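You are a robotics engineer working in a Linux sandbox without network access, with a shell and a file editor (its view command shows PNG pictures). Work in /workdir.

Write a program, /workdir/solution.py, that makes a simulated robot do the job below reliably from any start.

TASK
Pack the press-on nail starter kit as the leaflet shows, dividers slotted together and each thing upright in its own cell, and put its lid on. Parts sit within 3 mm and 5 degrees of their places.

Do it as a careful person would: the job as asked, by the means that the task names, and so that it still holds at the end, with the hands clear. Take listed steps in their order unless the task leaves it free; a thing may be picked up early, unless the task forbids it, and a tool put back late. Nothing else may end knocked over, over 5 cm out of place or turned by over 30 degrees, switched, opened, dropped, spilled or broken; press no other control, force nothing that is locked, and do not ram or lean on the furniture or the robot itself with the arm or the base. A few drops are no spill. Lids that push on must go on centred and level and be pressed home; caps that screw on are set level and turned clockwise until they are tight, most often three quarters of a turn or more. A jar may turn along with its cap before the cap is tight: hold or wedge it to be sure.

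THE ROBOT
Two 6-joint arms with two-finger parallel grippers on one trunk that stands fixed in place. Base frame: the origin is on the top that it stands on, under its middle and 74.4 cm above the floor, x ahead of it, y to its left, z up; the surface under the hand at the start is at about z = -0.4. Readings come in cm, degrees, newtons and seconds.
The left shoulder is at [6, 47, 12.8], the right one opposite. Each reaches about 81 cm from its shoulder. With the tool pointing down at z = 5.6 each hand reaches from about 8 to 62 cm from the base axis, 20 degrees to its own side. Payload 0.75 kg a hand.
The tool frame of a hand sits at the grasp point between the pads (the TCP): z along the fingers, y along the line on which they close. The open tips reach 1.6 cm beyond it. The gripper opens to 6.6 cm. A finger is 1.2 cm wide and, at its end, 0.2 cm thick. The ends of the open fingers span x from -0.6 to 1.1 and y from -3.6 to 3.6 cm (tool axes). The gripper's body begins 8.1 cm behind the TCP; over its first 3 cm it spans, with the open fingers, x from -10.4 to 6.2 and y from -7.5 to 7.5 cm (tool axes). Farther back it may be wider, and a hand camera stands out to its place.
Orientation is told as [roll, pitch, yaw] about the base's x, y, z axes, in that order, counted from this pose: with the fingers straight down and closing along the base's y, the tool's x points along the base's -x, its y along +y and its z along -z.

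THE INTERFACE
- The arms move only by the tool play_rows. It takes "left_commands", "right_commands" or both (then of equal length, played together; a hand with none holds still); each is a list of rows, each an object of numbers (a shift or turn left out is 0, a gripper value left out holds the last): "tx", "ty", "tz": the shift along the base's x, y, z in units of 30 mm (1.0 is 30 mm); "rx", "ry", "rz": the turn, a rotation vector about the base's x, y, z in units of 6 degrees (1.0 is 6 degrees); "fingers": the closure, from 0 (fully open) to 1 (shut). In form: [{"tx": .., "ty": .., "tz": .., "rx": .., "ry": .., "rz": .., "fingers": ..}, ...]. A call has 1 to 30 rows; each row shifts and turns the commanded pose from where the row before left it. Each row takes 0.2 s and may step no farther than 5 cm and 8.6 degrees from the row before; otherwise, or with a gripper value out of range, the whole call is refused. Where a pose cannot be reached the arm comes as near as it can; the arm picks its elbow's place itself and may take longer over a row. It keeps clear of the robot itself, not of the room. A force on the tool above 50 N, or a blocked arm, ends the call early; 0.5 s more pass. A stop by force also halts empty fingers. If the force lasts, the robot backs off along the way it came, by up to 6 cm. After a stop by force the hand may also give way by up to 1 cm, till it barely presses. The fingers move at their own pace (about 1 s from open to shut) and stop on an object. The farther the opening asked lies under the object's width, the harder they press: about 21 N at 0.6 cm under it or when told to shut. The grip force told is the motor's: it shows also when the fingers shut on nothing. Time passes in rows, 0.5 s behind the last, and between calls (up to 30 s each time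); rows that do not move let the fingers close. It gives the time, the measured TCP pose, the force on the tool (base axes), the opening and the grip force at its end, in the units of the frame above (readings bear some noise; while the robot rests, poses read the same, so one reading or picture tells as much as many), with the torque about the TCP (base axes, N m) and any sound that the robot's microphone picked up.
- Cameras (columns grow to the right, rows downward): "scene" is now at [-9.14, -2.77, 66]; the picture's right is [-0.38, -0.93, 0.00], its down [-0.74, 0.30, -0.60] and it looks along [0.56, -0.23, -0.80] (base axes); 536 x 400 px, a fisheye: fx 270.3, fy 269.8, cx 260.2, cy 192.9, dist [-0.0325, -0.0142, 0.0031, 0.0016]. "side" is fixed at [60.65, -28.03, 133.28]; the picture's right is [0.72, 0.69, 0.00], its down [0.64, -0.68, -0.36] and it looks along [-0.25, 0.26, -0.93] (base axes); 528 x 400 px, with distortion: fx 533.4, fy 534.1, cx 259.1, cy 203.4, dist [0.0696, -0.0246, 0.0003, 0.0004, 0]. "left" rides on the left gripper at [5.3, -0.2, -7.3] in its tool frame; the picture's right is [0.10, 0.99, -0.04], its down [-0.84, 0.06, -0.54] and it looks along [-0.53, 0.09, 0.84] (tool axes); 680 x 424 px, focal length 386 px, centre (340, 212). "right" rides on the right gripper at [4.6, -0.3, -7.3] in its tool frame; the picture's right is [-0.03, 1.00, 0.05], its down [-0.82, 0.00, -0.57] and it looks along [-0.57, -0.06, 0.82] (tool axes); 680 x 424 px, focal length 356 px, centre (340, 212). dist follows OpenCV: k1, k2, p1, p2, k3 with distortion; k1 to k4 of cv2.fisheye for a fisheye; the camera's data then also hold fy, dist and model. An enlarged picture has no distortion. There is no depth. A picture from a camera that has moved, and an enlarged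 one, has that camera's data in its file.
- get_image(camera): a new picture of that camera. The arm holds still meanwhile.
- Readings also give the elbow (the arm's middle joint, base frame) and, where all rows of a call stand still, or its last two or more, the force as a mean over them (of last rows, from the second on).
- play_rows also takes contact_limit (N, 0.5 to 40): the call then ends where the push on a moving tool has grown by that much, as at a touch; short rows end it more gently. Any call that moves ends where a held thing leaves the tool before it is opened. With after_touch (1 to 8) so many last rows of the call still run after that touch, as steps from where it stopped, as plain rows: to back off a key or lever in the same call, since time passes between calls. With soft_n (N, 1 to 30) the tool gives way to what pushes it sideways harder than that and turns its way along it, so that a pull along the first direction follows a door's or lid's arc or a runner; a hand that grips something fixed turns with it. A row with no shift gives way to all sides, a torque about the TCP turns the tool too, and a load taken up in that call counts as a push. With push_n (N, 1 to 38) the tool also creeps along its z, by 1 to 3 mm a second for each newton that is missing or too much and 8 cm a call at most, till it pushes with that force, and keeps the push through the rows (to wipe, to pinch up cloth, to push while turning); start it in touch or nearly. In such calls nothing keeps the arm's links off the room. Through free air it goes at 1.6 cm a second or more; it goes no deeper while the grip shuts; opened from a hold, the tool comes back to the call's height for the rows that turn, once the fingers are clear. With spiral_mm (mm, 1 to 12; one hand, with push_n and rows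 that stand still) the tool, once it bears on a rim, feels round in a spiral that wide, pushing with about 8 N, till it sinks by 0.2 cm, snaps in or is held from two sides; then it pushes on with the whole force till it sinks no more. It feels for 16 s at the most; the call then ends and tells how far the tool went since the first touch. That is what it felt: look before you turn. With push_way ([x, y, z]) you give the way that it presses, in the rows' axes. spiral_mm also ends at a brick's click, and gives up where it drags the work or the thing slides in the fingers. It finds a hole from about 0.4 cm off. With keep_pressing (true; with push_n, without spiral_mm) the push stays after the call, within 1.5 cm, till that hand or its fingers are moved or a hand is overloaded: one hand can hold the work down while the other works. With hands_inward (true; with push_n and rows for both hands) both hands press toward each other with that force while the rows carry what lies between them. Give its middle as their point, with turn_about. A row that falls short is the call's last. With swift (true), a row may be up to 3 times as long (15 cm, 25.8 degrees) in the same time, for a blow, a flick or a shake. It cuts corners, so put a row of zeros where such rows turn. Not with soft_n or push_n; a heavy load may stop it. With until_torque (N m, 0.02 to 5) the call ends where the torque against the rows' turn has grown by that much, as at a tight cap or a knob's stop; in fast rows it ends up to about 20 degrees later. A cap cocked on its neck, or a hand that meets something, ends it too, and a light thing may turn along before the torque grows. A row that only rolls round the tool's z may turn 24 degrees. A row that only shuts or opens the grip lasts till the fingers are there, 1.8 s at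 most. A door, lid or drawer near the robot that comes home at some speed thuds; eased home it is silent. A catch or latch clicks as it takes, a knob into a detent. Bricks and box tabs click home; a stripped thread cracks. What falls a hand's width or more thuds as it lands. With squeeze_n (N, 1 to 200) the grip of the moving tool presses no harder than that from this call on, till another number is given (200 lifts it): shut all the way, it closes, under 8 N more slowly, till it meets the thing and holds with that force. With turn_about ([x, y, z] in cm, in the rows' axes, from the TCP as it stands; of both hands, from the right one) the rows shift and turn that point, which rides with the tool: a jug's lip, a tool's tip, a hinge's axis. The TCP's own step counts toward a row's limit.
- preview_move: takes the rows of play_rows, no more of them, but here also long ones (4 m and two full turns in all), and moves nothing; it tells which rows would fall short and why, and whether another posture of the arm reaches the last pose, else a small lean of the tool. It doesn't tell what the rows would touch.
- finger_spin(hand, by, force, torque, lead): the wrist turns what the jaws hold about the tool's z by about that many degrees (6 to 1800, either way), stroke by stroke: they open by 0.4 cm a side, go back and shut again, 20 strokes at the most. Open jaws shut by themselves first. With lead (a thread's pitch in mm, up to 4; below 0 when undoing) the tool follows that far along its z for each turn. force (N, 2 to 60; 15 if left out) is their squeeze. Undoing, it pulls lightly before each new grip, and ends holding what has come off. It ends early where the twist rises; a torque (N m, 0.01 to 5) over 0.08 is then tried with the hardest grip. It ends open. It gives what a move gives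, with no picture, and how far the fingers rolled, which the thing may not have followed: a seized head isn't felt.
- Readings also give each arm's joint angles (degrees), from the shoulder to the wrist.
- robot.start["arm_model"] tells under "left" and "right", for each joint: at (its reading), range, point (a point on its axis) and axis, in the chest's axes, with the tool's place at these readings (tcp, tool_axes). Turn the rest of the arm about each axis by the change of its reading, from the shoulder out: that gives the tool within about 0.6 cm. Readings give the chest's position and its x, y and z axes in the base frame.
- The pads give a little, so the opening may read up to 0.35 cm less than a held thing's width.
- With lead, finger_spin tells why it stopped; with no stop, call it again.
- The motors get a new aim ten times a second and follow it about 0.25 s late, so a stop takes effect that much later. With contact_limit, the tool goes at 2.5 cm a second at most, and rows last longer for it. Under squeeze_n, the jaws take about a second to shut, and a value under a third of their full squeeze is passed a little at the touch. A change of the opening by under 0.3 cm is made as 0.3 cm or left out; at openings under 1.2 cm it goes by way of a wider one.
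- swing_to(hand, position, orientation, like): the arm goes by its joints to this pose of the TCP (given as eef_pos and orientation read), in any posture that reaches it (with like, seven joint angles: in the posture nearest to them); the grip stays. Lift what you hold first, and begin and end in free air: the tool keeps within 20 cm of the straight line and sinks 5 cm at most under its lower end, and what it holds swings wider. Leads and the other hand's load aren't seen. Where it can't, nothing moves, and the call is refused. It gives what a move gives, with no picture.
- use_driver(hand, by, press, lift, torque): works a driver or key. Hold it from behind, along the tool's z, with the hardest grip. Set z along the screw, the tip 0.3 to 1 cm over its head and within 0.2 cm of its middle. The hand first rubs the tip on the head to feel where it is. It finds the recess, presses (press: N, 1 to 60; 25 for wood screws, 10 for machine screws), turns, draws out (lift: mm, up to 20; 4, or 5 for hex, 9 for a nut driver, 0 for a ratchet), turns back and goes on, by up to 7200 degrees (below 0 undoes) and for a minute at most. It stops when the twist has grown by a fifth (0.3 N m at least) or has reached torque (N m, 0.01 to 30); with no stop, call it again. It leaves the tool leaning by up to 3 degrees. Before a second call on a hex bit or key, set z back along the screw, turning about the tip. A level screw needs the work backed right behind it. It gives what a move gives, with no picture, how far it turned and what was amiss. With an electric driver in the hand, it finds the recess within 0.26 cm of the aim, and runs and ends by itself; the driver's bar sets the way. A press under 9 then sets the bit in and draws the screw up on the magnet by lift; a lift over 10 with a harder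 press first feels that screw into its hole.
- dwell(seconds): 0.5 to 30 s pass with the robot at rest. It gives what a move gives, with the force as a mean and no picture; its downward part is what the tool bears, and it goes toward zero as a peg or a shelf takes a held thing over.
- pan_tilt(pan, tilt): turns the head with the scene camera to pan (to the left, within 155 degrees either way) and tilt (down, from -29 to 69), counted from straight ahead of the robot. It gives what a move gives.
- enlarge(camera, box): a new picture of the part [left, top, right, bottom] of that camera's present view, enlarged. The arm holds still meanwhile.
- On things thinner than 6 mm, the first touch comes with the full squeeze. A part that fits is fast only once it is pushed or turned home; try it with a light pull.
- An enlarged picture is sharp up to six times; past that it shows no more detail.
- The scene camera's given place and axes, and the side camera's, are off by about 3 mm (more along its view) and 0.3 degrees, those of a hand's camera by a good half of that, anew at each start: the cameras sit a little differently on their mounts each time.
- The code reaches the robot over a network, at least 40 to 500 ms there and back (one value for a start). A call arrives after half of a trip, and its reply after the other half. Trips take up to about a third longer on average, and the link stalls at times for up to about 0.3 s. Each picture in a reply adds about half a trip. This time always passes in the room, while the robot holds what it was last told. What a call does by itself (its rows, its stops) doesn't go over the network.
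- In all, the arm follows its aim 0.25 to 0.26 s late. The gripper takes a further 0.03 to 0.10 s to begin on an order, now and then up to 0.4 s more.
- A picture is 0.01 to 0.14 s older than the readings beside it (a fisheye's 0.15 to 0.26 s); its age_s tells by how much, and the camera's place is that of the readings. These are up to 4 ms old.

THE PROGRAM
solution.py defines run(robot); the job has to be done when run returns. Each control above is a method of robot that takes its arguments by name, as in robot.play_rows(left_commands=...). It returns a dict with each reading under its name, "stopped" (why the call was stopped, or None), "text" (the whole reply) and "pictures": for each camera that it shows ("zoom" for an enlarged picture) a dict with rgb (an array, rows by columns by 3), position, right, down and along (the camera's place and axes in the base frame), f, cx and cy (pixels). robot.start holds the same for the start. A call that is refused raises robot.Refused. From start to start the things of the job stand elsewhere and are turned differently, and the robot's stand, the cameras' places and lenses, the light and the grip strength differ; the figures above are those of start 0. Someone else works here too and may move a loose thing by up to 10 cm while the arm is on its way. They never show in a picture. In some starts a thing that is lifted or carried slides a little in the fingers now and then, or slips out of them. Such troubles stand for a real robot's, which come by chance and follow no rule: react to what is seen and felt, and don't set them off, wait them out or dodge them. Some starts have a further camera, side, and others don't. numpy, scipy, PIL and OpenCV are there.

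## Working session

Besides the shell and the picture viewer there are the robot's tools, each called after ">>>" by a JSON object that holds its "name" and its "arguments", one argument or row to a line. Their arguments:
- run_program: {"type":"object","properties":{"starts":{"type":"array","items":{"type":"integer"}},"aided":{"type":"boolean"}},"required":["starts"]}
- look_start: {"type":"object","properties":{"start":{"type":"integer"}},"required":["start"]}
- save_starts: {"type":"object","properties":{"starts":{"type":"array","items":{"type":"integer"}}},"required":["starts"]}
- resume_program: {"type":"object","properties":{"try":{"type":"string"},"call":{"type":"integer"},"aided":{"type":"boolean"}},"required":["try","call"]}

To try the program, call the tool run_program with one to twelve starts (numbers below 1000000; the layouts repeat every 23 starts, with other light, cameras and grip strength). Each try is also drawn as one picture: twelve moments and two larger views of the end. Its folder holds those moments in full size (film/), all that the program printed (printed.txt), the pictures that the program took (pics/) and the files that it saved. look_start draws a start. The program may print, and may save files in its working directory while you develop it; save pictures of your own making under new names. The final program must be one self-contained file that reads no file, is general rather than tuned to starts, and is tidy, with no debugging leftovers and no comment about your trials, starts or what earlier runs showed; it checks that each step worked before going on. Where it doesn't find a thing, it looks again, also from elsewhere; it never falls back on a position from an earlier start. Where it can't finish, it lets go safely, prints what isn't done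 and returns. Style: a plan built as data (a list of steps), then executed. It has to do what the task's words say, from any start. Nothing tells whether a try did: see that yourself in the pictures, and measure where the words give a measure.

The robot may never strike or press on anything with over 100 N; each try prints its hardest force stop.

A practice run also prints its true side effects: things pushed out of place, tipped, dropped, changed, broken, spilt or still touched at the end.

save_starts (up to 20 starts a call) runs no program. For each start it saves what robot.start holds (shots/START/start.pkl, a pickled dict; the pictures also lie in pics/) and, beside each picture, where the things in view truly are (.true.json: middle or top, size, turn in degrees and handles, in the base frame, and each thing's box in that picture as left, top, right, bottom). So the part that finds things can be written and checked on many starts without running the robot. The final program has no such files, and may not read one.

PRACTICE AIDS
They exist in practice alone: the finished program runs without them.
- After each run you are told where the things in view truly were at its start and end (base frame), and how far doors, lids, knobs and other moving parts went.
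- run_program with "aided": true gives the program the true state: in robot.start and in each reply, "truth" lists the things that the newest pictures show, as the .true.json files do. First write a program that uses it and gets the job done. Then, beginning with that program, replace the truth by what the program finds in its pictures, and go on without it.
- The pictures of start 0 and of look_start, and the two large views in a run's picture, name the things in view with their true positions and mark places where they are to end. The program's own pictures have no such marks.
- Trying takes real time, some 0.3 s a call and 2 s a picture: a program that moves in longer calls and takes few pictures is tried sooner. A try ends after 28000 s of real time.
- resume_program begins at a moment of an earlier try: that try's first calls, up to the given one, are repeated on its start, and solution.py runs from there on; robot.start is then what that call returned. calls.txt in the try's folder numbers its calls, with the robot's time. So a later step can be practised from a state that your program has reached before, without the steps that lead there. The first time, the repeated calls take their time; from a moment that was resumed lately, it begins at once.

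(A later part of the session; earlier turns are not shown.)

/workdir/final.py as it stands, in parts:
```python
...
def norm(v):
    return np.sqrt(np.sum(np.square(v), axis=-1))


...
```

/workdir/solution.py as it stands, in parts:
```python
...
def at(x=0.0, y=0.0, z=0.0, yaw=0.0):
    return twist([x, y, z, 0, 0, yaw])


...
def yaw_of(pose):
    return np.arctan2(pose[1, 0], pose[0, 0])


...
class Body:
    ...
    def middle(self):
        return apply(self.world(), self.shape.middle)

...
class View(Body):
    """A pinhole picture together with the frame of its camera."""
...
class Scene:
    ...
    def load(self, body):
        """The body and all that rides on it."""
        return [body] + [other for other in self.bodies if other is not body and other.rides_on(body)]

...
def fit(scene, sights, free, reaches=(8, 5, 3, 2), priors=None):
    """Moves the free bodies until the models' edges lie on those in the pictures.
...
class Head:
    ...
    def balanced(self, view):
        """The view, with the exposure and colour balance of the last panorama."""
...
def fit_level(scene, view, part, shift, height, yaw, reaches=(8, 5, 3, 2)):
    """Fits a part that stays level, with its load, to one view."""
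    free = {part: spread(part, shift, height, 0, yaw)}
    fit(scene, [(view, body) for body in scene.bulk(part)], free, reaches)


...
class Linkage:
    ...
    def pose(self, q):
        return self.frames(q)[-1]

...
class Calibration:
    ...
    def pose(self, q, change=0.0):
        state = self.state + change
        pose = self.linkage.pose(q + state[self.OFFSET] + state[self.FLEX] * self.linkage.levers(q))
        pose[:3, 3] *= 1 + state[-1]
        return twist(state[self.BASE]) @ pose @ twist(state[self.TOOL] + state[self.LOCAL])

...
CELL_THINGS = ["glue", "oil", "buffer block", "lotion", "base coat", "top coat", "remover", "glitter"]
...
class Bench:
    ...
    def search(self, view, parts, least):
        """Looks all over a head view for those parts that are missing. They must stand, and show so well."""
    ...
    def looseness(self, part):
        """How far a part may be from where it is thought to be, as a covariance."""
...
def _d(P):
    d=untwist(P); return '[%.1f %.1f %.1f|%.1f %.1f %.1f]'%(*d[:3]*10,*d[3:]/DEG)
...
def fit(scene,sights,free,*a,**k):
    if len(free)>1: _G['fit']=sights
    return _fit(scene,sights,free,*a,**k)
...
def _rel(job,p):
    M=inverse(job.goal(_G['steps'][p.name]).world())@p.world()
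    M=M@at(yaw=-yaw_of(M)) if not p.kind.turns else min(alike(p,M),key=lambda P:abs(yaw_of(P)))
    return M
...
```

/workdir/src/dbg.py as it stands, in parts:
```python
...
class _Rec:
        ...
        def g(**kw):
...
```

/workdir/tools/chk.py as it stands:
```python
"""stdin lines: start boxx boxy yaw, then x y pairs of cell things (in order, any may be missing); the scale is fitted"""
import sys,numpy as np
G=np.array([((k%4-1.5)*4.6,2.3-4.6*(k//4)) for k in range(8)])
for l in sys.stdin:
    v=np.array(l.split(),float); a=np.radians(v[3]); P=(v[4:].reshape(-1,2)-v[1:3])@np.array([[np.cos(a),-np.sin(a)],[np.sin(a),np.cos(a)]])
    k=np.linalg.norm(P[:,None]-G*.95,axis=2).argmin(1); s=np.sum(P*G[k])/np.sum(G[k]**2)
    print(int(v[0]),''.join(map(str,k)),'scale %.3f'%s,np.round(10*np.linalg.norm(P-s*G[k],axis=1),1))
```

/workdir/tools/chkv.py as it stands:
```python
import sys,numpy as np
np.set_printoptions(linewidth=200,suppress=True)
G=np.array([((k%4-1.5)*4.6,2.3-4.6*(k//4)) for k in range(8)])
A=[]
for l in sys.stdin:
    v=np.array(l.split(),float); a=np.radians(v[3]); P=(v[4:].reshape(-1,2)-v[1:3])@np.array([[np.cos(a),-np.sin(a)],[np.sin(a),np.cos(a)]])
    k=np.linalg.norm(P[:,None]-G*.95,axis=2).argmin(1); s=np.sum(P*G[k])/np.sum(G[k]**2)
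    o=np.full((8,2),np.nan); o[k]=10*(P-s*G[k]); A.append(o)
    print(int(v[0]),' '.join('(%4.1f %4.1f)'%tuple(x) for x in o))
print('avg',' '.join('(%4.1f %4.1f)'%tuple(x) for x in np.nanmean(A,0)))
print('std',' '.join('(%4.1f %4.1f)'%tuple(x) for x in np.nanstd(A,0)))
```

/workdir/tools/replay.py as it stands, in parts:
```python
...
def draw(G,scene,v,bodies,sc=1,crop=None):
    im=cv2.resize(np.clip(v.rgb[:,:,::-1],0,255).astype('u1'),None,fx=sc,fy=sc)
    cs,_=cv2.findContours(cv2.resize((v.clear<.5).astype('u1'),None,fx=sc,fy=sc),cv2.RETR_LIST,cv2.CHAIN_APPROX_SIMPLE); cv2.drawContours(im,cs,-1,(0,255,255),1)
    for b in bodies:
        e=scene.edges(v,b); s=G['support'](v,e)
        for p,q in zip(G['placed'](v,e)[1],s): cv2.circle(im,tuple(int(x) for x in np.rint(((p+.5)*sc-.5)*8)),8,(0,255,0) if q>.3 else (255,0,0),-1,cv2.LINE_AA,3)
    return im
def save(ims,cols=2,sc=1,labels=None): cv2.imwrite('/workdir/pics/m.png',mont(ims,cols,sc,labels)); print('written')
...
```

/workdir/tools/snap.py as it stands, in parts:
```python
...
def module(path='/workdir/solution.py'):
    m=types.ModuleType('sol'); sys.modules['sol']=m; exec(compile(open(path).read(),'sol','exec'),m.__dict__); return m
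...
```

```bash
cd /workdir && cp final_030.py solution.py && cat > tools/bias2.py <<'E'
import sys,re,numpy as np,collections,pickle
np.set_printoptions(precision=1,suppress=True,linewidth=200)
N={'glu':'mini glue bottle','oil':'mini oil bottle','buf':'mini buffer block','lot':'mini lotion bottle','bas':'base coat bottle','top':'top coat bottle','rem':'mini remover bottle','gli':'glitter vial'}
G=np.array([((k%4-1.5)*4.6,2.3-4.6*(k//4)) for k in range(8)])
A=collections.defaultdict(list)
for d in sys.argv[1:]:
    log=pickle.load(open(d+'/log.pkl','rb')); last={}
    for n_,k,r in log:
        T={t['name']:t for t in r.get('truth',[])}
        b=T.get('starter kit box')
        if b:
            a=np.radians(b['yaw']); R=np.array([[np.cos(a),-np.sin(a)],[np.sin(a),np.cos(a)]])
            for k,(s,n) in enumerate(N.items()):
                if n in T: last[s]=10*((np.array(T[n]['centre'][:2])-b['centre'][:2])@R-G[k]*b['size'][0]/19)
    D={}; 
    for l in open(d+'/trace.txt'):
        w=l.split()
        if w[1]=='STEP': n=w[2][:3]; st='held'; D.setdefault(n,{'n':0})['n']+=1
        if w[1]=='pick': D[n]['pick']=w[2][0]+' '+w[5]+' '+w[-3]
        if w[1]=='letgo': st='free'
        m=re.search(r'rel\[(\S+) (\S+) (\S+)\|(\S+) (\S+) .*T\[(\S+) (\S+) (\S+)\|(\d+)',l)
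        if m: D[n][st]=np.array(m.groups(),float); D[n][st+'i']=w[0]
        if w[1]=='STOCK':
            for s,x,y,z in re.findall(r'(\w\w\w)\[(\S+) (\S+) (\S+)\|',l): D[s]['stock']=np.array([x,y,z],float)
    print(d)
    for s in N:
        e=D[s]
        if 'free' not in e or 'held' not in e: continue
        h,f=e['held'],e['free']
        print(' ',s,e['n'],e['pick'],e['freei'],'held est',h[:2],'tilt',h[3:5],'true',h[5:7],int(h[8]),'| free est',f[:3],'true',f[5:7],'| stock',e['stock'],'| last true',last[s])
        A[s].append(np.r_[h[5:7]-h[:2],f[5:7]-f[:2],last[s]-e['stock'][:2],f[5:7],last[s]])
for s in A: print(s,'t-e held/free/stock, true free, last',np.mean(A[s],0),'sd',np.std(A[s],0))
E
python3 tools/bias2.py runs/031_*
```

```text
runs/031_start150
  glu 1 l 0 28 273 held est [ 0.3 -0.8] tilt [ 0.2 -0.3] true [0.2 0.4] 1 | free est [0.4 1.3 0. ] true [0.6 1.3] | stock [0. 2. 0.] | last true [-0.2  1.8]
  oil 1 l 0 28 303 held est [ 1.3 -0.1] tilt [-0.1  0.1] true [1.8 0.2] 1 | free est [0.1 1.2 0. ] true [-0.   1.1] | stock [0. 1. 0.] | last true [-0.   1.1]
  buf 1 l 12 28 332 held est [0.2 0. ] tilt [ 0.1 -0.3] true [-0.2 -0.4] 1 | free est [ 0.9 -1.  -0. ] true [ 0.7 -0.9] | stock [ 1. -1.  0.] | last true [ 0.7 -0.9]
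  lot 1 l 24 -17 362 held est [1.1 0.3] tilt [-0.  -0.2] true [1.8 0.2] 1 | free est [0.9 1.1 0. ] true [1.  0.7] | stock [1. 1. 0.] | last true [1.  0.7]
  bas 1 l 12 -17 397 held est [-0.3 -0.2] tilt [-0.1  0.2] true [0.9 0.6] 1 | free est [ 0.8  0.7 -0. ] true [0.9 0.6] | stock [1. 1. 0.] | last true [0.9 0.6]
  top 1 l 0 13 427 held est [-0.8  0.1] tilt [ 0.  -0.1] true [-1.5  1.3] 0 | free est [0.9 1.6 0. ] true [0.7 1.3] | stock [1. 2. 0.] | last true [0.7 1.3]
  rem 1 l 12 58 460 held est [-0.2  0.5] tilt [ 0.2 -0. ] true [-0.8  1.6] 1 | free est [-0.1  1.   0. ] true [-0.8  1.6] | stock [0. 1. 0.] | last true [0.1 1.1]
  gli 1 l 24 73 490 held est [0.8 0. ] tilt [ 0.1 -0.1] true [0.3 0.5] 1 | free est [-0.6  1.   0. ] true [-0.6  0.9] | stock [-1.  1.  0.] | last true [-0.6  0.9]
runs/031_start151
  glu 1 l 12 -3 236 held est [-0.5  0.3] tilt [-0.   0.1] true [0.3 0.6] 3 | free est [ 0.2 -0.8 -0. ] true [ 0.4 -0.4] | stock [ 1. -1.  0.] | last true [ 0.4 -0.4]
  oil 1 l 12 -18 268 held est [-1.2 -0.8] tilt [ 0.1 -0. ] true [-0.3 -0.1] 1 | free est [ 1.  -0.1  0. ] true [1.7 0. ] | stock [1. 0. 0.] | last true [ 0.7 -0. ]
  buf 1 l 24 -3 298 held est [ 0.6 -0. ] tilt [0. 0.] true [ 1.  -0.6] 0 | free est [ 0.7 -0.6  0. ] true [ 1.  -0.6] | stock [ 1. -1.  0.] | last true [ 1.  -0.6]
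  lot 1 l 24 -48 329 held est [0.8 0.1] tilt [ 0.2 -0.2] true [ 1.3 -0.2] 1 | free est [-0.6 -0.7  0. ] true [-0.7 -1.3] | stock [-1. -1.  0.] | last true [-0.7 -1.3]
  bas 1 l 0 -3 357 held est [-0.3  0.1] tilt [0.  0.2] true [0.7 1.3] 0 | free est [-1.   1.1  0. ] true [-0.3  1.2] | stock [-1.  1.  0.] | last true [-0.3  1.2]
  top 1 l 12 -3 385 held est [-0.1 -1.4] tilt [-0.1  0.2] true [ 0.1 -1.3] 1 | free est [ 0.4 -0.1  0. ] true [ 0.1 -0.3] | stock [0. 0. 0.] | last true [ 0.1 -0.3]
  rem 1 l 24 -3 415 held est [ 0.4 -0. ] tilt [-0.2 -0. ] true [0.3 0.1] 1 | free est [0.2 0.1 0. ] true [ 0.4 -0.9] | stock [0. 0. 0.] | last true [ 0.4 -0.9]
  gli 1 l 34 72 444 held est [-0.2 -1.6] tilt [-0.2  0.1] true [-0.3 -1.6] 1 | free est [0.  0.1 0. ] true [-0.3 -0.6] | stock [0. 0. 0.] | last true [-0.3 -0.6]
runs/031_start152
  glu 1 l 0 72 234 held est [-0.2  1.2] tilt [ 0.3 -0.2] true [-1.   1.1] 1 | free est [-0.3  0.1 -0. ] true [-0.7  0.2] | stock [-1.  0.  0.] | last true [-1.4 -0.1]
  oil 1 l 12 -33 266 held est [ 0.1 -0.5] tilt [ 0.1 -0.1] true [0.2 0.2] 0 | free est [0.2 0.7 0. ] true [0.2 0.2] | stock [0. 1. 0.] | last true [-0.5  0.7]
  buf 1 l 24 -18 297 held est [ 1.1 -0.3] tilt [-0.2 -0.4] true [ 0.8 -2.1] 1 | free est [-0.9  0.8 -0. ] true [-1.1  0.5] | stock [-1.  1.  0.] | last true [-1.5  0.8]
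  lot 1 l 24 -63 332 held est [0.  0.2] tilt [ 0.2 -0.1] true [ 0.1 -0.5] 0 | free est [0.5 0.3 0. ] true [ 1.1 -0.2] | stock [0. 0. 0.] | last true [0.7 1. ]
  bas 1 l 0 -18 360 held est [-0.4 -0.1] tilt [-0.   0.1] true [-1.4  1.2] 0 | free est [-0.7  1.1  0. ] true [-0.4  1.5] | stock [-1.  1.  0.] | last true [-0.4  1.3]
  top 1 l 0 -3 392 held est [-0.6  0.3] tilt [ 0.2 -0. ] true [-0.5  1.1] 0 | free est [-0.2  1.6  0. ] true [0.5 1.4] | stock [0. 2. 0.] | last true [-0.4  1.7]
  rem 1 l 12 -18 422 held est [ 0.1 -0.4] tilt [-0.2 -0.1] true [0.8 0.2] 1 | free est [0.4 0.4 0. ] true [0.8 0.2] | stock [0. 0. 0.] | last true [0.2 0.2]
  gli 1 l 24 57 452 held est [0.8 0.1] tilt [ 0.1 -0. ] true [ 1.  -1.1] 1 | free est [-0.2  0.7  0. ] true [-0.2 -0.5] | stock [0. 1. 0.] | last true [0.2 0.7]
runs/031_start153
  glu 2 r 24 30 305 held est [ 1.2 -1.1] tilt [-0.2  0.1] true [ 1.5 -0. ] 1 | free est [ 1.  -0.7  0. ] true [ 0.5 -0.3] | stock [ 1. -1.  0.] | last true [ 1.5 -0. ]
  oil 1 l 24 -45 334 held est [ 0.7 -0.3] tilt [-0.  -0.2] true [ 0.6 -0.3] 1 | free est [ 0.5 -0.6 -0.1] true [ 0.6 -0.3] | stock [1. 0. 0.] | last true [ 1.6 -0.1]
  buf 1 l 34 -15 370 held est [0.2 0.5] tilt [ 0.1 -0.3] true [-0.6  0.4] 1 | free est [-0.6  0.1  0. ] true [-0.6  0.4] | stock [-1.  0.  0.] | last true [-0.6  0.4]
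  lot 1 l 34 -60 402 held est [-1.7 -1.7] tilt [-0.4  0.1] true [-1.2 -0.9] 1 | free est [ 1.7 -0.3  0. ] true [ 1.7 -0.1] | stock [2. 0. 0.] | last true [2.4 1.1]
  bas 1 l 0 75 431 held est [-0.6 -0.2] tilt [-0.1  0.2] true [-2.   1.1] 1 | free est [-1.5  0.3  0. ] true [-1.7  0.1] | stock [-2.  0.  0.] | last true [-1.7  0.1]
  top 1 l 12 -29 459 held est [-0.5  0.8] tilt [0.2 0.2] true [-0.2  2.5] 0 | free est [0.5 1.7 0.1] true [1.  1.8] | stock [0. 2. 0.] | last true [1.  1.8]
  rem 1 l 34 61 489 held est [ 0.3 -0.3] tilt [-0.  -0.1] true [ 0.6 -0.4] 1 | free est [1. 1. 0.] true [1.4 0.8] | stock [1. 1. 0.] | last true [1.1 1.8]
  gli 2 r 12 31 546 held est [ 1.4 -0.1] tilt [-0.2 -0.4] true [ 1.7 -0.2] 1 | free est [-0.   0.9  0. ] true [0.5 0.5] | stock [0. 1. 0.] | last true [0.2 1.5]
runs/031_start154
  glu 1 r 34 84 299 held est [-0.9 -0.7] tilt [-0.1  0.1] true [-1.1 -1.3] 0 | free est [-0.9  0.3 -0. ] true [-1.  -0.3] | stock [-1.  0.  0.] | last true [-0.7 -0.1]
  oil 1 l 34 -66 333 held est [-0.   0.2] tilt [-0.1 -0.1] true [0.4 0.5] 1 | free est [0.2 0.8 0. ] true [0.4 0.5] | stock [0. 1. 0.] | last true [-0.2  1.1]
  buf 1 r 24 9 364 held est [0.2 0.5] tilt [-0.1 -0. ] true [ 0.5 -0.4] 0 | free est [-0.9  0.  -0. ] true [-0.5 -0.3] | stock [-1.  0.  0.] | last true [-1.1 -0.5]
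  lot 2 r 24 -36 421 held est [1.3 0.1] tilt [ 0.  -0.4] true [0.9 0.6] 0 | free est [ 0.4 -0.1  0. ] true [0.9 0.6] | stock [0. 0. 0.] | last true [ 0.3 -0.4]
  bas 1 l 24 -81 452 held est [0.3 1.5] tilt [ 0.1 -0.4] true [1.4 1.1] 0 | free est [-0.4  0.8 -0. ] true [-0.2  1.4] | stock [0. 2. 0.] | last true [-0.2  1.4]
  top 1 l 34 85 483 held est [ 0.4 -0.1] tilt [ 0.1 -0.2] true [0.1 0.7] 1 | free est [ 0.3 -0.3 -0. ] true [-0.1 -0.3] | stock [0. 0. 0.] | last true [-0.1 -0.3]
  rem 2 r 0 -5 536 held est [-0.2 -0.2] tilt [-0.  -0.1] true [0.5 0.9] 1 | free est [0.9 1.2 0. ] true [0.7 1.9] | stock [1. 1. 0.] | last true [0.5 0.9]
  gli 2 r 12 55 593 held est [-0.4  0. ] tilt [-0.2  0.1] true [-0.2  0.3] 0 | free est [-0.3  0.6 -0. ] true [-0.1  1.3] | stock [0. 1. 0.] | last true [-1.2  0.5]
runs/031_start158
  glu 1 l 0 -2 237 held est [ 0.3 -0.6] tilt [-0.2  0.1] true [0.7 0.2] 1 | free est [0.  0.5 0. ] true [-0.3  1.1] | stock [0. 1. 0.] | last true [0.2 1. ]
  oil 1 l 0 -2 268 held est [-1.  -1.5] tilt [-0.2  0.2] true [-1.2 -1.3] 1 | free est [ 0.1  0.6 -0. ] true [-0.3  0.7] | stock [0. 1. 0.] | last true [0.2 1.4]
  buf 1 l 12 -2 296 held est [0.7 0. ] tilt [ 0.  -0.2] true [ 0.7 -0.7] 0 | free est [ 0.1 -1.  -0. ] true [-0.2 -1.7] | stock [ 0. -1.  0.] | last true [ 0.4 -0.3]
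  lot 1 l 24 -47 327 held est [ 0.6 -0.5] tilt [ 0.2 -0.4] true [-0.2 -2.2] 1 | free est [-0.6 -0.3  0. ] true [-0.3 -1.2] | stock [-1.  0.  0.] | last true [-0.7  1. ]
  bas 1 l 12 -47 356 held est [-0.2  0.4] tilt [0.1 0.2] true [0.3 1.2] 1 | free est [ 0.7  0.5 -0.1] true [0.3 0.2] | stock [1. 0. 0.] | last true [1.6 0. ]
  top 1 l 0 -2 386 held est [ 0.5 -0.6] tilt [ 0.2 -0.3] true [-0.7  0.7] 0 | free est [0.8 1.  0. ] true [0.3 0.7] | stock [1. 1. 0.] | last true [1.6 1.4]
  rem 1 l 12 -2 414 held est [0.8 0.1] tilt [-0.2 -0.1] true [0.3 0.3] 1 | free est [0.3 0.  0. ] true [-0.7 -0.7] | stock [0. 0. 0.] | last true [0.7 0.7]
  gli 1 l 24 58 443 held est [0.7 0.1] tilt [ 0.1 -0.3] true [ 0.3 -1.1] 1 | free est [-0.6  0.1  0. ] true [-0.7 -1.2] | stock [-1.  0.  0.] | last true [-0.3  1. ]
glu t-e held/free/stock, true free, last [ 0.1  0.5 -0.1  0.1 -0.1  0.2 -0.1  0.3 -0.1  0.4] sd [0.5 0.7 0.3 0.4 0.4 0.4 0.6 0.7 0.9 0.8]
oil t-e held/free/stock, true free, last [ 0.3  0.4  0.1 -0.1 -0.   0.   0.4  0.4  0.3  0.7] sd [0.4 0.3 0.3 0.3 0.4 0.2 0.6 0.5 0.7 0.6]
buf t-e held/free/stock, true free, last [-0.1 -0.8 -0.  -0.1 -0.   0.2 -0.1 -0.4 -0.2 -0.2] sd [0.4 0.5 0.3 0.3 0.3 0.4 0.7 0.8 0.9 0.6]
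lot t-e held/free/stock, true free, last [ 0.1 -0.3  0.2 -0.3  0.3  0.3  0.6 -0.2  0.5  0.3] sd [0.5 0.8 0.3 0.5 0.2 0.7 0.8 0.8 1.1 0.9]
bas t-e held/free/stock, true free, last [ 0.2  0.8  0.1  0.1  0.3 -0.1 -0.2  0.8 -0.   0.8] sd [1.  0.6 0.4 0.3 0.4 0.3 0.8 0.6 1.1 0.6]
top t-e held/free/stock, true free, last [-0.3  1.  -0.  -0.2  0.1 -0.3  0.4  0.8  0.5  0.9] sd [0.5 0.5 0.5 0.2 0.5 0.3 0.4 0.8 0.7 0.9]
rem t-e held/free/stock, true free, last [ 0.1  0.5 -0.2 -0.1  0.2  0.1  0.3  0.5  0.5  0.6] sd [0.5 0.5 0.5 0.6 0.4 0.6 0.8 1.1 0.3 0.8]
gli t-e held/free/stock, true free, last [-0.  -0.3  0.1 -0.5 -0.   0.  -0.2  0.1 -0.3  0.7] sd [0.3 0.7 0.2 0.7 0.6 0.6 0.4 0.9 0.5 0.6]
```

```bash
cd /workdir && cat > cache/b031.txt <<'E'
150 35.0 2.6 -62 34.0 9.5 36.0 5.6 37.9 1.6 40.1 -2.2 30.1 7.3 32.2 3.5 34.2 -0.3 36.2 -4.1
151 38.8 0.9 -93 41.4 7.6 41.2 3.0 40.9 -1.6 40.6 -6.0 37.0 7.9 36.6 3.3 36.3 -1.3 36.1 -5.8
152 31.5 -1.6 -109 35.8 4.1 34.4 -0.2 33.0 -4.3 31.5 -8.7 31.7 5.4 30.3 1.2 28.7 -3.0 27.3 -7.2
153 34.7 -5.9 -104 38.5 0.0 37.4 -4.4 36.4 -8.6 35.3 -13.3 34.2 1.4 33.2 -3.3 32.1 -7.7 31.0 -12.0
154 37.9 -13.7 -80 38.9 -6.7 39.8 -11.1 40.4 -15.4 41.2 -19.9 34.7 -7.5 35.3 -11.9 36.2 -16.3 36.9 -20.5
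158 31.4 0.5 -93 34.1 7.1 33.5 -1.9 33.4 -6.3 29.5 7.2 29.4 2.7 29.1 -1.7 28.9 -6.1
E
python3 tools/chkv.py < cache/b031.txt; python3 tools/chk.py < cache/b031.txt; python3 - <<'E'
import pickle,numpy as np
for s in (150,152,153):
    log=pickle.load(open(f'/workdir/runs/031_start{s}/log.pkl','rb')); prev=None
    steps={int(l.split()[0]):l.split()[2] for l in open(f'/workdir/runs/031_start{s}/trace.txt') if l.split()[1]=='STEP'}
    print(s)
    for i,(n,k,r) in enumerate(log):
        if i in steps and i>230: print('  STEP',steps[i])
        T={t['name']:t for t in r.get('truth',[])}; b=T.get('starter kit box'); g=T.get('mini glue bottle')
        if b and g and i>230:
            a=np.radians(b['yaw']); R=np.array([[np.cos(a),-np.sin(a)],[np.sin(a),np.cos(a)]])
            o=np.round(10*((np.array(g['centre'][:2])-b['centre'][:2])@R-np.array([-6.9,2.3])*b['size'][0]/19),1)
            key=(b['centre'][:2],b['yaw'],g['centre'][:2],g['yaw'],o.tolist())
            if key!=prev and abs(o).max()<5: print('   ',i,*key)
            prev=key
E
```

```text
150 (-0.4  1.8) (-0.0  1.2) ( 0.7 -0.8) ( 1.1  0.7) ( 0.7  0.6) ( 0.7  1.3) ( 0.1  1.1) (-0.5  0.9)
151 ( 0.1 -0.3) ( 0.6  0.1) ( 1.1 -0.5) (-0.4 -1.2) (-0.6  1.2) (-0.0 -0.4) ( 0.5 -1.0) (-0.1 -0.7)
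152 (-1.0 -0.2) (-0.4  0.6) (-1.6  0.7) ( 0.3  0.8) ( 0.0  1.4) (-0.3  1.8) ( 0.1  0.4) (-0.2  0.8)
153 ( 1.7 -0.1) ( 1.6 -0.1) (-0.6  0.3) ( 2.3  1.0) (-1.5  0.2) ( 1.1  1.9) ( 1.1  1.8) ( 0.0  1.6)
154 (-0.9 -0.1) (-0.2  1.1) (-1.0 -0.4) ( 0.5 -0.4) (-0.3  1.3) (-0.1 -0.4) ( 0.6  0.8) (-1.1  0.4)
158 (-0.5  1.2) ( nan  nan) ( 0.6 -0.1) ( 0.0  1.2) ( 0.9 -0.2) ( 1.4  1.2) ( 0.9  0.5) ( 0.4  0.8)
avg (-0.2  0.4) ( 0.3  0.6) (-0.2 -0.1) ( 0.6  0.4) (-0.1  0.7) ( 0.4  0.9) ( 0.5  0.6) (-0.2  0.6)
std ( 0.9  0.8) ( 0.7  0.5) ( 1.0  0.5) ( 0.9  0.9) ( 0.8  0.6) ( 0.6  0.9) ( 0.4  0.9) ( 0.4  0.7)
150 01234567 scale 0.946 [1.9 1.2 1.1 1.3 0.9 1.4 1.1 1. ]
151 01234567 scale 0.991 [0.4 0.6 1.2 1.3 1.3 0.4 1.1 0.7]
152 01234567 scale 0.969 [1.1 0.7 1.8 0.9 1.4 1.8 0.4 0.8]
153 01234567 scale 0.987 [1.7 1.6 0.7 2.5 1.5 2.2 2.1 1.6]
154 01234567 scale 0.961 [0.9 1.2 1.1 0.6 1.4 0.4 1.  1.1]
158 0234567 scale 0.969 [1.3 0.6 1.2 1.  1.8 1.  0.9]
150
  STEP glue
    254 [34.9, 2.5] -62.0 [33.8, 9.3] -51.0 [0.2, 0.4]
    258 [34.9, 2.5] -62.0 [33.8, 9.2] -51.0 [1.0, -0.0]
    261 [34.9, 2.5] -62.0 [33.8, 9.3] -51.0 [0.2, 0.4]
    265 [34.9, 2.5] -62.0 [33.8, 9.2] -51.0 [1.0, -0.0]
    268 [34.9, 2.5] -62.0 [33.9, 9.3] -51.0 [0.6, 1.3]
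    269 [34.9, 2.5] -62.0 [33.9, 9.3] -50.0 [0.6, 1.3]
  STEP oil
  STEP buffer
  STEP lotion
  STEP base
    390 [34.9, 2.4] -62.0 [33.9, 9.3] -50.0 [-0.2, 1.8]
  STEP top
  STEP remover
  STEP glitter
  STEP upper
    518 [34.9, 2.5] -62.0 [34.0, 9.3] -50.0 [1.1, 2.2]
  STEP red
  STEP blue
  STEP lid
    623 [35.0, 2.5] -62.0 [34.0, 9.3] -50.0 [0.6, 1.3]
    626 [35.0, 2.6] -62.0 [34.0, 9.5] -50.0 [-0.2, 1.8]
152
    231 [31.6, -1.6] -108.0 [35.8, 4.1] -20.0 [-0.7, 0.2]
  STEP oil
  STEP buffer
  STEP lotion
  STEP base
    356 [31.6, -1.5] -108.0 [35.8, 4.1] -20.0 [0.2, 0.5]
    357 [31.6, -1.5] -108.0 [35.8, 4.2] -20.0 [-0.7, 0.2]
  STEP top
  STEP remover
  STEP glitter
  STEP upper
    480 [31.6, -1.5] -108.0 [35.8, 4.1] -20.0 [0.2, 0.5]
  STEP red
  STEP red
    536 [31.6, -1.5] -108.0 [35.9, 4.1] -20.0 [-0.1, 1.4]
  STEP blue
    568 [31.6, -1.6] -108.0 [35.9, 4.1] -20.0 [-1.0, 1.1]
    569 [31.5, -1.6] -109.0 [35.8, 4.1] -20.0 [-1.4, -0.1]
  STEP lid
153
  STEP glue
    255 [34.5, -6.1] -104.0 [38.2, -0.1] -102.0 [0.7, -1.3]
    258 [34.5, -6.1] -104.0 [38.6, -0.1] -102.0 [-0.2, 2.6]
    259 [34.5, -6.1] -104.0 [38.6, -0.1] -101.0 [-0.2, 2.6]
    263 [34.5, -6.1] -104.0 [38.6, 0.0] -102.0 [-1.2, 2.4]
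    266 [34.5, -6.1] -104.0 [38.6, -0.1] -102.0 [-0.2, 2.6]
    267 [34.5, -6.1] -104.0 [38.6, -0.1] -101.0 [-0.2, 2.6]
  STEP glue
    280 [34.5, -6.1] -104.0 [38.7, 0.0] -101.0 [-1.4, 3.4]
    281 [34.5, -6.1] -104.0 [38.7, -0.1] -101.0 [-0.5, 3.6]
    282 [34.5, -6.1] -104.0 [38.7, 0.0] -100.0 [-1.4, 3.4]
    283 [34.5, -6.1] -104.0 [38.7, -0.1] -100.0 [-0.5, 3.6]
    284 [34.5, -6.1] -104.0 [38.7, -0.1] -101.0 [-0.5, 3.6]
    285 [34.5, -6.1] -104.0 [38.3, -0.1] -86.0 [0.5, -0.3]
    286 [34.5, -6.1] -104.0 [38.2, -0.1] -86.0 [0.7, -1.3]
    288 [34.5, -6.1] -104.0 [38.3, -0.1] -86.0 [0.5, -0.3]
    293 [34.5, -6.1] -104.0 [38.3, -0.2] -86.0 [1.5, -0.0]
    296 [34.5, -6.1] -104.0 [38.3, -0.1] -86.0 [0.5, -0.3]
    297 [34.5, -6.1] -104.0 [38.4, 0.1] -86.0 [-1.7, 0.2]
    298 [34.5, -6.1] -104.0 [38.4, 0.0] -86.0 [-0.7, 0.4]
    299 [34.5, -6.1] -104.0 [38.3, -0.1] -86.0 [0.5, -0.3]
    300 [34.5, -6.1] -104.0 [38.4, -0.1] -86.0 [0.3, 0.7]
    301 [34.5, -6.1] -104.0 [38.3, -0.1] -86.0 [0.5, -0.3]
  STEP oil
  STEP buffer
  STEP lotion
  STEP base
    427 [34.5, -6.0] -104.0 [38.3, -0.1] -85.0 [1.5, -0.0]
  STEP top
  STEP remover
  STEP glitter
  STEP glitter
  STEP upper
  STEP red
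    618 [34.5, -6.0] -104.0 [38.3, 0.0] -85.0 [0.5, -0.3]
  STEP blue
    643 [34.5, -6.0] -104.0 [38.3, 0.0] -86.0 [0.5, -0.3]
    647 [34.5, -6.0] -104.0 [38.3, 0.0] -85.0 [0.5, -0.3]
    648 [34.7, -6.0] -104.0 [38.5, 0.0] -85.0 [0.5, -0.3]
  STEP lid
    685 [34.7, -5.9] -104.0 [38.5, 0.0] -85.0 [1.5, -0.0]
```

```bash
cd /workdir && sed -n '/^class Head/,/^def /p' src/*.py | head -70; sed -n '/def overview/,/def recognise/p' src/50_job.py; cat runs/030_start150/pics/006_zoom.json; echo; python3 - <<'E'
import re
for s in (150,153):
    L=[l.split() for l in open(f'/workdir/runs/030_start{s}/calls.txt')]
    print(s,''.join({'enlarge':'e','get_image':'g','play_rows':'.','dwell':'d','pan_tilt':'p'}.get(l[3],'?') for l in L).replace('eg','L'))
E
```

```text
class Head:
    """The head camera. It stays still, so all its pictures share one frame and one colour balance."""

    def __init__(self, robot, pan, tilt):
        self.robot = robot
        robot.pan_tilt(pan=pan, tilt=tilt)
        self.lens = robot.get_image(camera="scene")["pictures"]["scene"]
        self.reference = None

    def enlarged(self, points):
        lens = self.lens
        local = (np.asarray(points) - lens["position"]) @ np.array([lens["right"], lens["down"], lens["along"]]).T
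        matrix = np.array([[lens["f"], 0, lens["cx"]], [0, lens["fy"], lens["cy"]], [0, 0, 1]])
        pixels = cv2.fisheye.distortPoints((local[:, :2] / local[:, 2:])[None], matrix, np.array(lens["dist"]))[0]
        size = np.array(lens["rgb"].shape[1::-1])
        half = np.clip(np.ptp(pixels, axis=0).max() / 2 + 4, 32, size.min() / 2)
        middle = np.clip((pixels.min(0) + pixels.max(0)) / 2, half, size - half)
        box = [int(edge) for edge in np.r_[middle - half, middle + half]]
        return self.robot.enlarge(camera="scene", box=box)["pictures"]["zoom"]

    def zoom(self, points):
        """A view that shows these points as large as it can."""
        return self.balanced(View(self.enlarged(points)))

    def balanced(self, view):
        """The view, with the exposure and colour balance of the last panorama."""
        pixels = square_grid(250, 10) + view.size / 2
        there = self.reference.project(view.on_plane(pixels, 0))
        known = lookup(self.reference.clear, there) > 0.99
        if known.any():
            view.rgb *= np.median((lookup(self.reference.rgb, there) / (lookup(view.rgb, pixels) + 0.1))[known], 0)
        return view

    def panorama(self):
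        """One sharp view of the whole work area, balanced so that the leaflet's paper is white."""
        tiles = [block((2, 72), (-46, 46), (0, 26))[0]]
        tiles += [block(x, y, (0, 4))[0] for x in ((6, 37), (35, 76)) for y in ((-44, -15), (-16, 15), (14, 44))]
        view = stitch([self.enlarged(tile) for tile in tiles])
        (left, top), (right, bottom) = np.maximum(view.project([(58, 20, 26), (48, -25, 6)]), 0).astype(int)
        rgb = view.rgb[top:bottom, left:right].reshape(-1, 3)
        view.rgb *= COLOURS["paper"] / np.median(rgb[rgb.sum(1) >= np.percentile(rgb.sum(1), 70)], 0)
        self.reference = copy.deepcopy(view)
        for solid in STANDS.solids:
            view.hide(solid, 2)
        return view


def stitch(pictures, f=800):
    def overview(self):
        for arm in self.arms:
            self.park(arm)
        return self.head.panorama()

    def survey(self):
        """Finds the leaflet and the box, whose size gives that of the kit, and the parts that are plain to see."""
        scene, leaflet, box = self.scene, self.parts["leaflet"], self.parts["box"]
        for pan, tilt in ((0, 55), (8, 50), (-8, 60)):
            self.head, scene.bodies = Head(self.robot, pan, tilt), []
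            view = self.overview()
            map_ground(scene, view)
            if find_leaflet(scene, view, leaflet) > PRESENT:
                size_up(scene, view, leaflet)
                scene.bodies.append(leaflet)
                self.recognise(view, [box])
                self.search(view, [box], PRESENT)
            if box in scene.bodies:
                break
        else:
            raise Trouble("the box or the leaflet is not in sight")
        size_up(scene, view, box)
        for part in self.missing():
            part.resize(box.scale)
        self.recognise(view, [part for part in self.missing() if part.kind is not SHORT_DIVIDER])
        for part in scene.bodies:
            learn_tones(scene, view, part)
        for part in self.missing():
            part.pose = self.parts["long divider"].pose
        self.note(view)

    def recognise(self, view, parts):
{"position": [-8.8, 0.01, 65.75], "right": [0.0007, -1.0, 0.0], "down": [-0.82, -0.0006, -0.5723], "along": [0.5723, 0.0004, -0.82], "f": 189.0, "cx": 268.1, "cy": 289.9, "age_s": 0.225}
150 pg..eeeeeeL.L.L.L.L.Lg..L.L.L.L.L.eeeeeeee.g.g.g..L.....L..L.....L...L....L.eeeeeeee.L......L.L....L...L..L....L.L.....L.L....L..L..L....L..L.....L.L....L..L..L....L..L.....L.L....L..L....L....L.eeeeeeee.L......L.L..L..L......L.L......L.L..L..L.......L.L......L.L..L..L.........L.L......L.L..L...L....L.L......L.L..L..L............L.L......L.L..L..L.......L.L.......L.L..L..L.....L.L......L.L..L...L.....L.eeeeeeee.L......L.L...L....L.eeeeeeee.L......L.L..L......L....L..L.......L..L....L...L....L.eeeeeeee.L......L.L..L....L.eeeeeeee
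153 pg..eeeeeeL.L.L.L.Ldd.eeeeeeL.L.L.L.L.Lg..L.L.L.L.L.eeeeeeee.g.g.g.L.....L.L...L..L....L.eeeeeeee..L.....L.L....L...L.L...L...L....L.L.....L..L..L....L...L.....L.L.....L...L..L....L..L.....L.L...L..L...L....L.eeeeeeee.L.......L.L..L..L....L.L.......L.L..L..L......L.L......L.L..L....L..L......L.L..L..L.....L..L.......L.L..L....L..L......L.L...L..L....L..L......L.L..L..L.......L.L......L.L..L..L....L.L......L.L..L..L....L.L......L.L..L....L..L......L.L....L...L.....L.eeeeeeee.L........dd....eeeeeeee.g.g..g.L.......L.L..L....L.eeeeeeee..L...........L.L....L......L....L..L........L.L..L.....L.L..L....L.L......L..L..L..L....L..eeeeeeee.L.......L..L......L....L.eeeeeeee
```

```bash
cd /workdir && python3 tools/snap.py runs/031_start150 && ls cache/031_start150 | grep -E "stock|free2_gl" ; python3 - <<'E'
import glob,os
d='/workdir/runs/030_start150'
L=[l.split() for l in open(d+'/calls.txt')]
F=sorted([os.path.basename(f) for f in glob.glob(d+'/pics/*.png') if not os.path.basename(f).startswith('000_')],key=lambda f:int(f.split('_')[0]))
C=[l for l in L if l[3] in('enlarge','get_image')]
print(len(C),len(F))
print([(c[0],f[:-4]) for c,f in zip(C,F) if 245<int(c[0])<320 or 495<int(c[0])<530])
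E
```

```text
0052_stock.pkl
0097_stock.pkl
0241_stock.pkl
0273_look_free2_glue.pkl
0490_look_free2_glitter.pkl
0498_stock.pkl
0531_stock.pkl
0606_stock.pkl
0639_stock.pkl
297 297
[('246', '279_zoom'), ('247', '280_zoom'), ('248', '281_zoom'), ('250', '284_zoom'), ('251', '285_left'), ('258', '292_zoom'), ('259', '293_left'), ('261', '295_zoom'), ('262', '296_left'), ('265', '299_zoom'), ('266', '301_left'), ('269', '304_zoom'), ('270', '305_left'), ('277', '312_zoom'), ('278', '313_left'), ('280', '315_zoom'), ('281', '316_left'), ('288', '324_zoom'), ('289', '325_left'), ('291', '327_zoom'), ('292', '328_left'), ('295', '331_zoom'), ('296', '332_left'), ('299', '336_zoom'), ('300', '337_left'), ('308', '345_zoom'), ('309', '346_left'), ('311', '348_zoom'), ('312', '349_left'), ('319', '357_zoom'), ('497', '542_zoom'), ('498', '543_left'), ('500', '546_zoom'), ('501', '547_zoom'), ('502', '548_zoom'), ('503', '549_zoom'), ('504', '550_zoom'), ('505', '551_zoom'), ('506', '552_zoom'), ('507', '553_zoom'), ('509', '555_zoom'), ('510', '556_right'), ('517', '563_zoom'), ('518', '564_right'), ('520', '566_zoom'), ('521', '567_right'), ('525', '571_zoom'), ('526', '572_right')]
```

```bash
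cd /workdir && cat > tools/m150.py <<'E'
import sys,json,cv2; sys.path.insert(0,'/workdir/tools')
from snap import *
m=module('/workdir/runs/031_start150/solution.py'); ims=[]
d=load('/workdir/cache/031_start150/0498_stock.pkl'); job=d['job']; sc=job.scene; box=job.parts['box']
def view(n):
    p=json.load(open(f'/workdir/runs/030_start150/pics/{n}.json')); p['rgb']=cv2.imread(f'/workdir/runs/030_start150/pics/{n}.png')[:,:,::-1].copy()
    return job.head.balanced(m.View(p))
box.pose=m.at(.65,-.15)@box.pose@m.at(yaw=3.4*m.DEG)
for n,k in (('553_zoom',8),('345_zoom',2),('312_zoom',1)):
    v=view(n); sc.bodies=[b for b in sc.bodies if b.name not in m.CELL_THINGS[k:]]
    for _ in range(3): m.fit_level(sc,v,box,0.3,0,3*m.DEG)
    for c in m.CELL_THINGS[:k]:
        p=job.parts[c]
        for _ in range(2): m.fit(sc,[(v,p)],{p:job.looseness(p)})
        print(n,c,m._d(m._rel(job,p)))
    print(box.middle(),m.yaw_of(box.pose)/m.DEG)
    ims.append(draw(vars(m),sc,v,sc.load(box)))
save(ims,3,1)
E
python3 tools/m150.py
```

```text
553_zoom glue [0.9 2.2 0.0|-0.0 0.0 0.0]
553_zoom oil [0.1 1.0 0.0|0.0 0.0 -0.0]
553_zoom buffer block [0.3 -1.0 -0.0|0.0 0.0 0.0]
553_zoom lotion [1.2 0.1 0.0|-0.0 0.0 0.0]
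553_zoom base coat [-0.3 1.2 -0.0|-0.0 -0.0 -0.0]
553_zoom top coat [-0.8 1.0 0.0|0.0 0.0 -0.0]
553_zoom remover [-0.1 0.5 0.0|0.0 0.0 -0.0]
553_zoom glitter [0.2 0.6 0.0|-0.0 0.0 0.0]
[36.04  2.38  2.55] -58.40271908710826
345_zoom glue [1.0 2.1 0.0|-0.0 -0.0 -0.0]
345_zoom oil [0.1 1.0 0.0|0.0 0.0 -0.0]
[36.04  2.39  2.55] -58.41505209074183
312_zoom glue [1.0 2.1 0.0|-0.0 -0.0 -0.0]
[36.04  2.39  2.55] -58.417172434130556
written
```

View /workdir/pics/m.png

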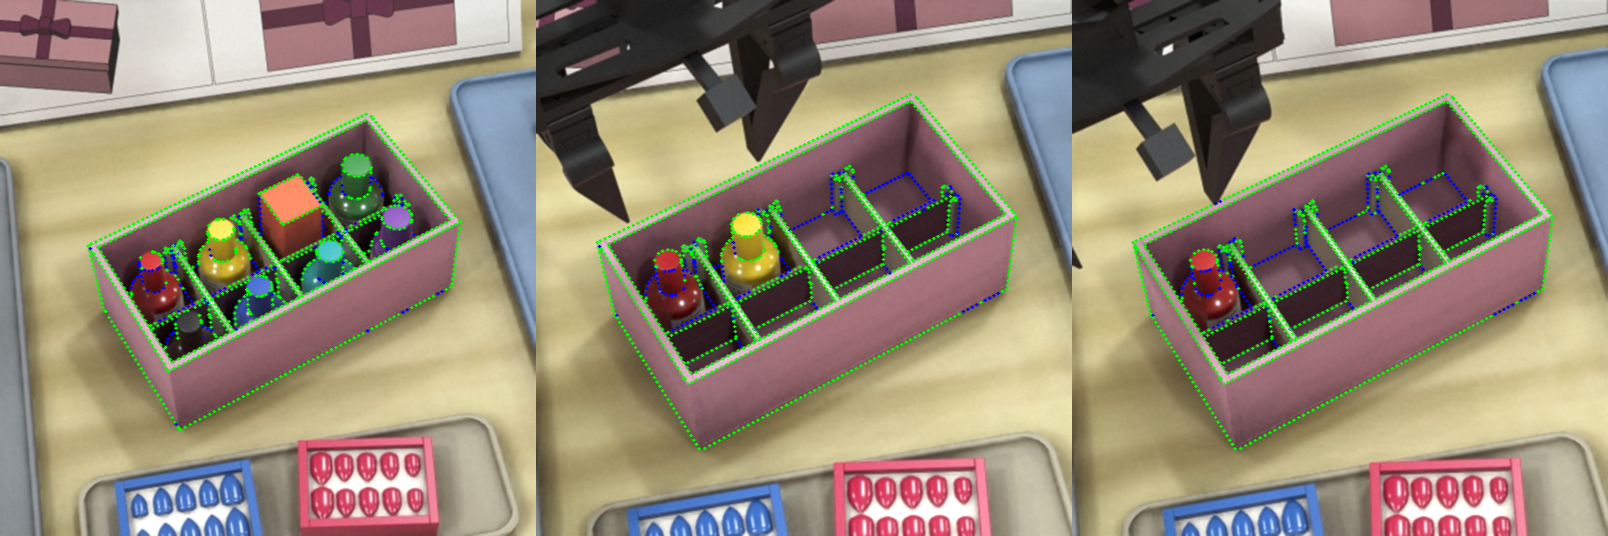

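```bash
cd /workdir && cat > tools/bias3.py <<'E'
import sys,re,numpy as np,collections
np.set_printoptions(precision=2,suppress=True,linewidth=200)
C='glu oil buf lot bas top rem gli'.split(); R=[]
for d in sys.argv[1:]:
    st=None
    for l in open(d+'/trace.txt'):
        w=l.split()
        if len(w)<2: continue
        if w[1]=='STEP': n=w[2][:3]; st='held'; h=None
        if w[1]=='pick': hand,tilt,yaw=w[2][0],float(w[5]),float(w[-3])
        if w[1]=='letgo': st='free'
        m=re.search(r'rel\[(\S+) (\S+) (\S+)\|(\S+) (\S+) ',l)
        if m and n in C:
            v=np.array(m.groups(),float)
            if st=='held': h=v
            elif st=='free' and h is not None:
                st=None
                if abs(v[:2]).max()<9: R.append((d,n,hand,tilt,yaw,v[:2],h[:3]))
V=np.array([r[5] for r in R]); H=np.array([r[6] for r in R]); Y=np.radians([r[4] for r in R]); r=np.linalg.norm(V,axis=1)
print(len(V),'mean',V.mean(0),'sd',V.std(0),'>1.7 %.2f >2 %.2f >3 %.2f'%((r>1.7).mean(),(r>2).mean(),(r>3).mean()))
r2=np.linalg.norm(V-V.mean(0),axis=1); print('centred >1.7 %.2f >2 %.2f'%((r2>1.7).mean(),(r2>2).mean()))
W=np.c_[V[:,1],-V[:,0]]; T=np.c_[W[:,0]*np.cos(Y)+W[:,1]*np.sin(Y),-W[:,0]*np.sin(Y)+W[:,1]*np.cos(Y)]
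def grp(f):
    g=collections.defaultdict(list)
    for i,x in enumerate(R): g[f(x)].append(i)
    for k in sorted(g):
        i=g[k]
        if len(i)>4: print('  ',k,len(i),'box',V[i].mean(0),V[i].std(0),'tool',T[i].mean(0),T[i].std(0),'held',H[i].mean(0))
grp(lambda x:x[1]); grp(lambda x:(x[1]=='buf',x[2],x[3])); grp(lambda x:(x[2],round(x[4]/30)*30))
g=collections.defaultdict(list)
for i,x in enumerate(R):
    if x[1]!='buf' and x[2]=='l': g[x[0]].append(V[i])
print('between runs',np.std([np.mean(v,0) for v in g.values() if len(v)>4],0),'within',np.sqrt(np.mean([np.var(v,0,ddof=1) for v in g.values() if len(v)>4],0)))
E
python3 tools/bias3.py runs/024_* runs/028_* runs/029_* runs/031_*; sed -n '/def align/,/def set_fingers/p' src/40_arm.py
```

```text
298 mean [0.01 0.37] sd [0.71 0.83] >1.7 0.10 >2 0.04 >3 0.00
centred >1.7 0.07 >2 0.03
   bas 38 box [-0.    0.86] [0.78 0.61] tool [0.83 0.44] [0.71 0.57] held [-0.09  0.01  2.74]
   buf 37 box [-0.13 -0.48] [0.54 0.63] tool [-0.5  0.1] [0.63 0.52] held [0.24 0.24 3.39]
   gli 37 box [-0.07  0.09] [0.65 0.62] tool [ 0.13 -0.03] [0.54 0.72] held [0.41 0.23 3.34]
   glu 38 box [-0.01  0.31] [0.63 0.84] tool [ 0.31 -0.03] [0.83 0.63] held [-0.04 -0.02  3.22]
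   lot 36 box [0.15 0.06] [0.8 0.7] tool [ 0.13 -0.03] [0.81 0.7 ] held [0.48 0.1  3.43]
   oil 36 box [0.14 0.32] [0.52 0.76] tool [ 0.36 -0.09] [0.69 0.59] held [ 0.08 -0.03  2.89]
   rem 39 box [0.09 0.84] [0.97 0.74] tool [ 0.57 -0.08] [1.15 0.73] held [ 0.36 -0.03  3.44]
   top 37 box [-0.09  0.93] [0.56 0.66] tool [0.9  0.12] [0.68 0.58] held [0.02 0.06 3.12]
   (False, 'l', 0.0) 68 box [-0.21  0.9 ] [0.59 0.59] tool [0.9 0.2] [0.58 0.62] held [0.05 0.03 2.94]
   (False, 'l', 12.0) 69 box [0.11 0.71] [0.58 0.66] tool [0.68 0.18] [0.69 0.56] held [-0.04 -0.1   2.96]
   (False, 'l', 24.0) 64 box [0.07 0.07] [0.9  0.87] tool [-0.   -0.15] [1.01 0.73] held [0.33 0.11 3.5 ]
   (False, 'l', 34.0) 30 box [0.27 0.04] [0.75 0.77] tool [-0.   -0.12] [0.7  0.85] held [0.29 0.38 4.09]
   (False, 'r', 0.0) 7 box [-0.01  1.03] [0.51 0.54] tool [1.03 0.1 ] [0.54 0.5 ] held [ 0.54 -0.31  2.89]
   (False, 'r', 12.0) 9 box [-0.26  0.28] [0.78 0.4 ] tool [0.37 0.05] [0.62 0.63] held [ 0.33 -0.12  2.52]
   (False, 'r', 24.0) 9 box [0.38 0.13] [0.66 0.51] tool [ 0.25 -0.2 ] [0.74 0.44] held [0.94 0.11 2.37]
   (False, 'r', 34.0) 5 box [0.22 0.26] [0.72 0.39] tool [ 0.24 -0.17] [0.71 0.43] held [-0.18  0.06  2.5 ]
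   (True, 'l', 12.0) 10 box [-0.1 -0.6] [0.69 0.49] tool [-0.64  0.15] [0.51 0.62] held [0.49 0.2  3.58]
   (True, 'l', 24.0) 13 box [-0.17 -0.37] [0.47 0.69] tool [-0.42  0.09] [0.68 0.47] held [0.44 0.44 3.88]
   (True, 'r', 0.0) 6 box [ 0.17 -0.5 ] [0.37 0.5 ] tool [-0.49 -0.22] [0.5  0.36] held [-0.33  0.5   3.  ]
   ('l', -60) 43 box [0.27 0.18] [0.76 0.82] tool [0.33 0.04] [0.91 0.64] held [0.1  0.01 3.43]
   ('l', -30) 52 box [-0.07  0.53] [0.52 0.78] tool [0.46 0.26] [0.77 0.54] held [ 0.08 -0.1   3.03]
   ('l', 0) 108 box [-0.08  0.51] [0.62 0.9 ] tool [0.5  0.09] [0.89 0.64] held [0.13 0.08 3.24]
   ('l', 30) 9 box [0.16 0.28] [0.55 0.97] tool [ 0.16 -0.23] [0.97 0.57] held [ 0.2  -0.1   2.63]
   ('l', 60) 34 box [-0.07  0.21] [0.64 0.75] tool [ 0.16 -0.2 ] [0.55 0.81] held [0.36 0.35 3.59]
   ('l', 90) 8 box [0.54 0.09] [1.8  0.36] tool [-0.51 -0.22] [1.74 0.55] held [0.68 0.49 4.31]
   ('r', -30) 8 box [ 0.3  -0.01] [0.66 0.71] tool [ 0.12 -0.2 ] [0.82 0.54] held [0.29 0.51 2.09]
   ('r', 0) 16 box [0.   0.26] [0.48 0.84] tool [0.27 0.05] [0.84 0.47] held [ 0.25 -0.04  2.45]
   ('r', 30) 7 box [0.   0.31] [0.53 0.61] tool [ 0.27 -0.15] [0.66 0.47] held [0.51 0.11 2.87]
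between runs [0.23 0.36] within [0.73 0.77]
    def align(self, pose, points, play, offset=np.eye(4), pace=1.0):
        """Brings a frame, offset from the tool, to a pose, until its points are right within a play along its axes."""
        self.move(pose @ inverse(offset), pace)
        goal, extra = self.calibration.solve(pose @ inverse(offset)), np.zeros(6)
        for patience in np.linspace(1, 1.8, 10):
            miss = apply(inverse(pose) @ self.tool.pose @ offset, points) - points
            if np.all(np.abs(miss) < np.multiply(play, patience)):
                break
            before = self.q
            self.follow([goal + extra])
            stuck = (goal - self.q) * np.sign(goal - before) > 0.5 * np.abs(goal - before)
            extra = np.clip(extra + 0.6 * (goal - self.q), -0.3 * DEG, 0.3 * DEG) * stuck

    def set_fingers(self, opening):
```

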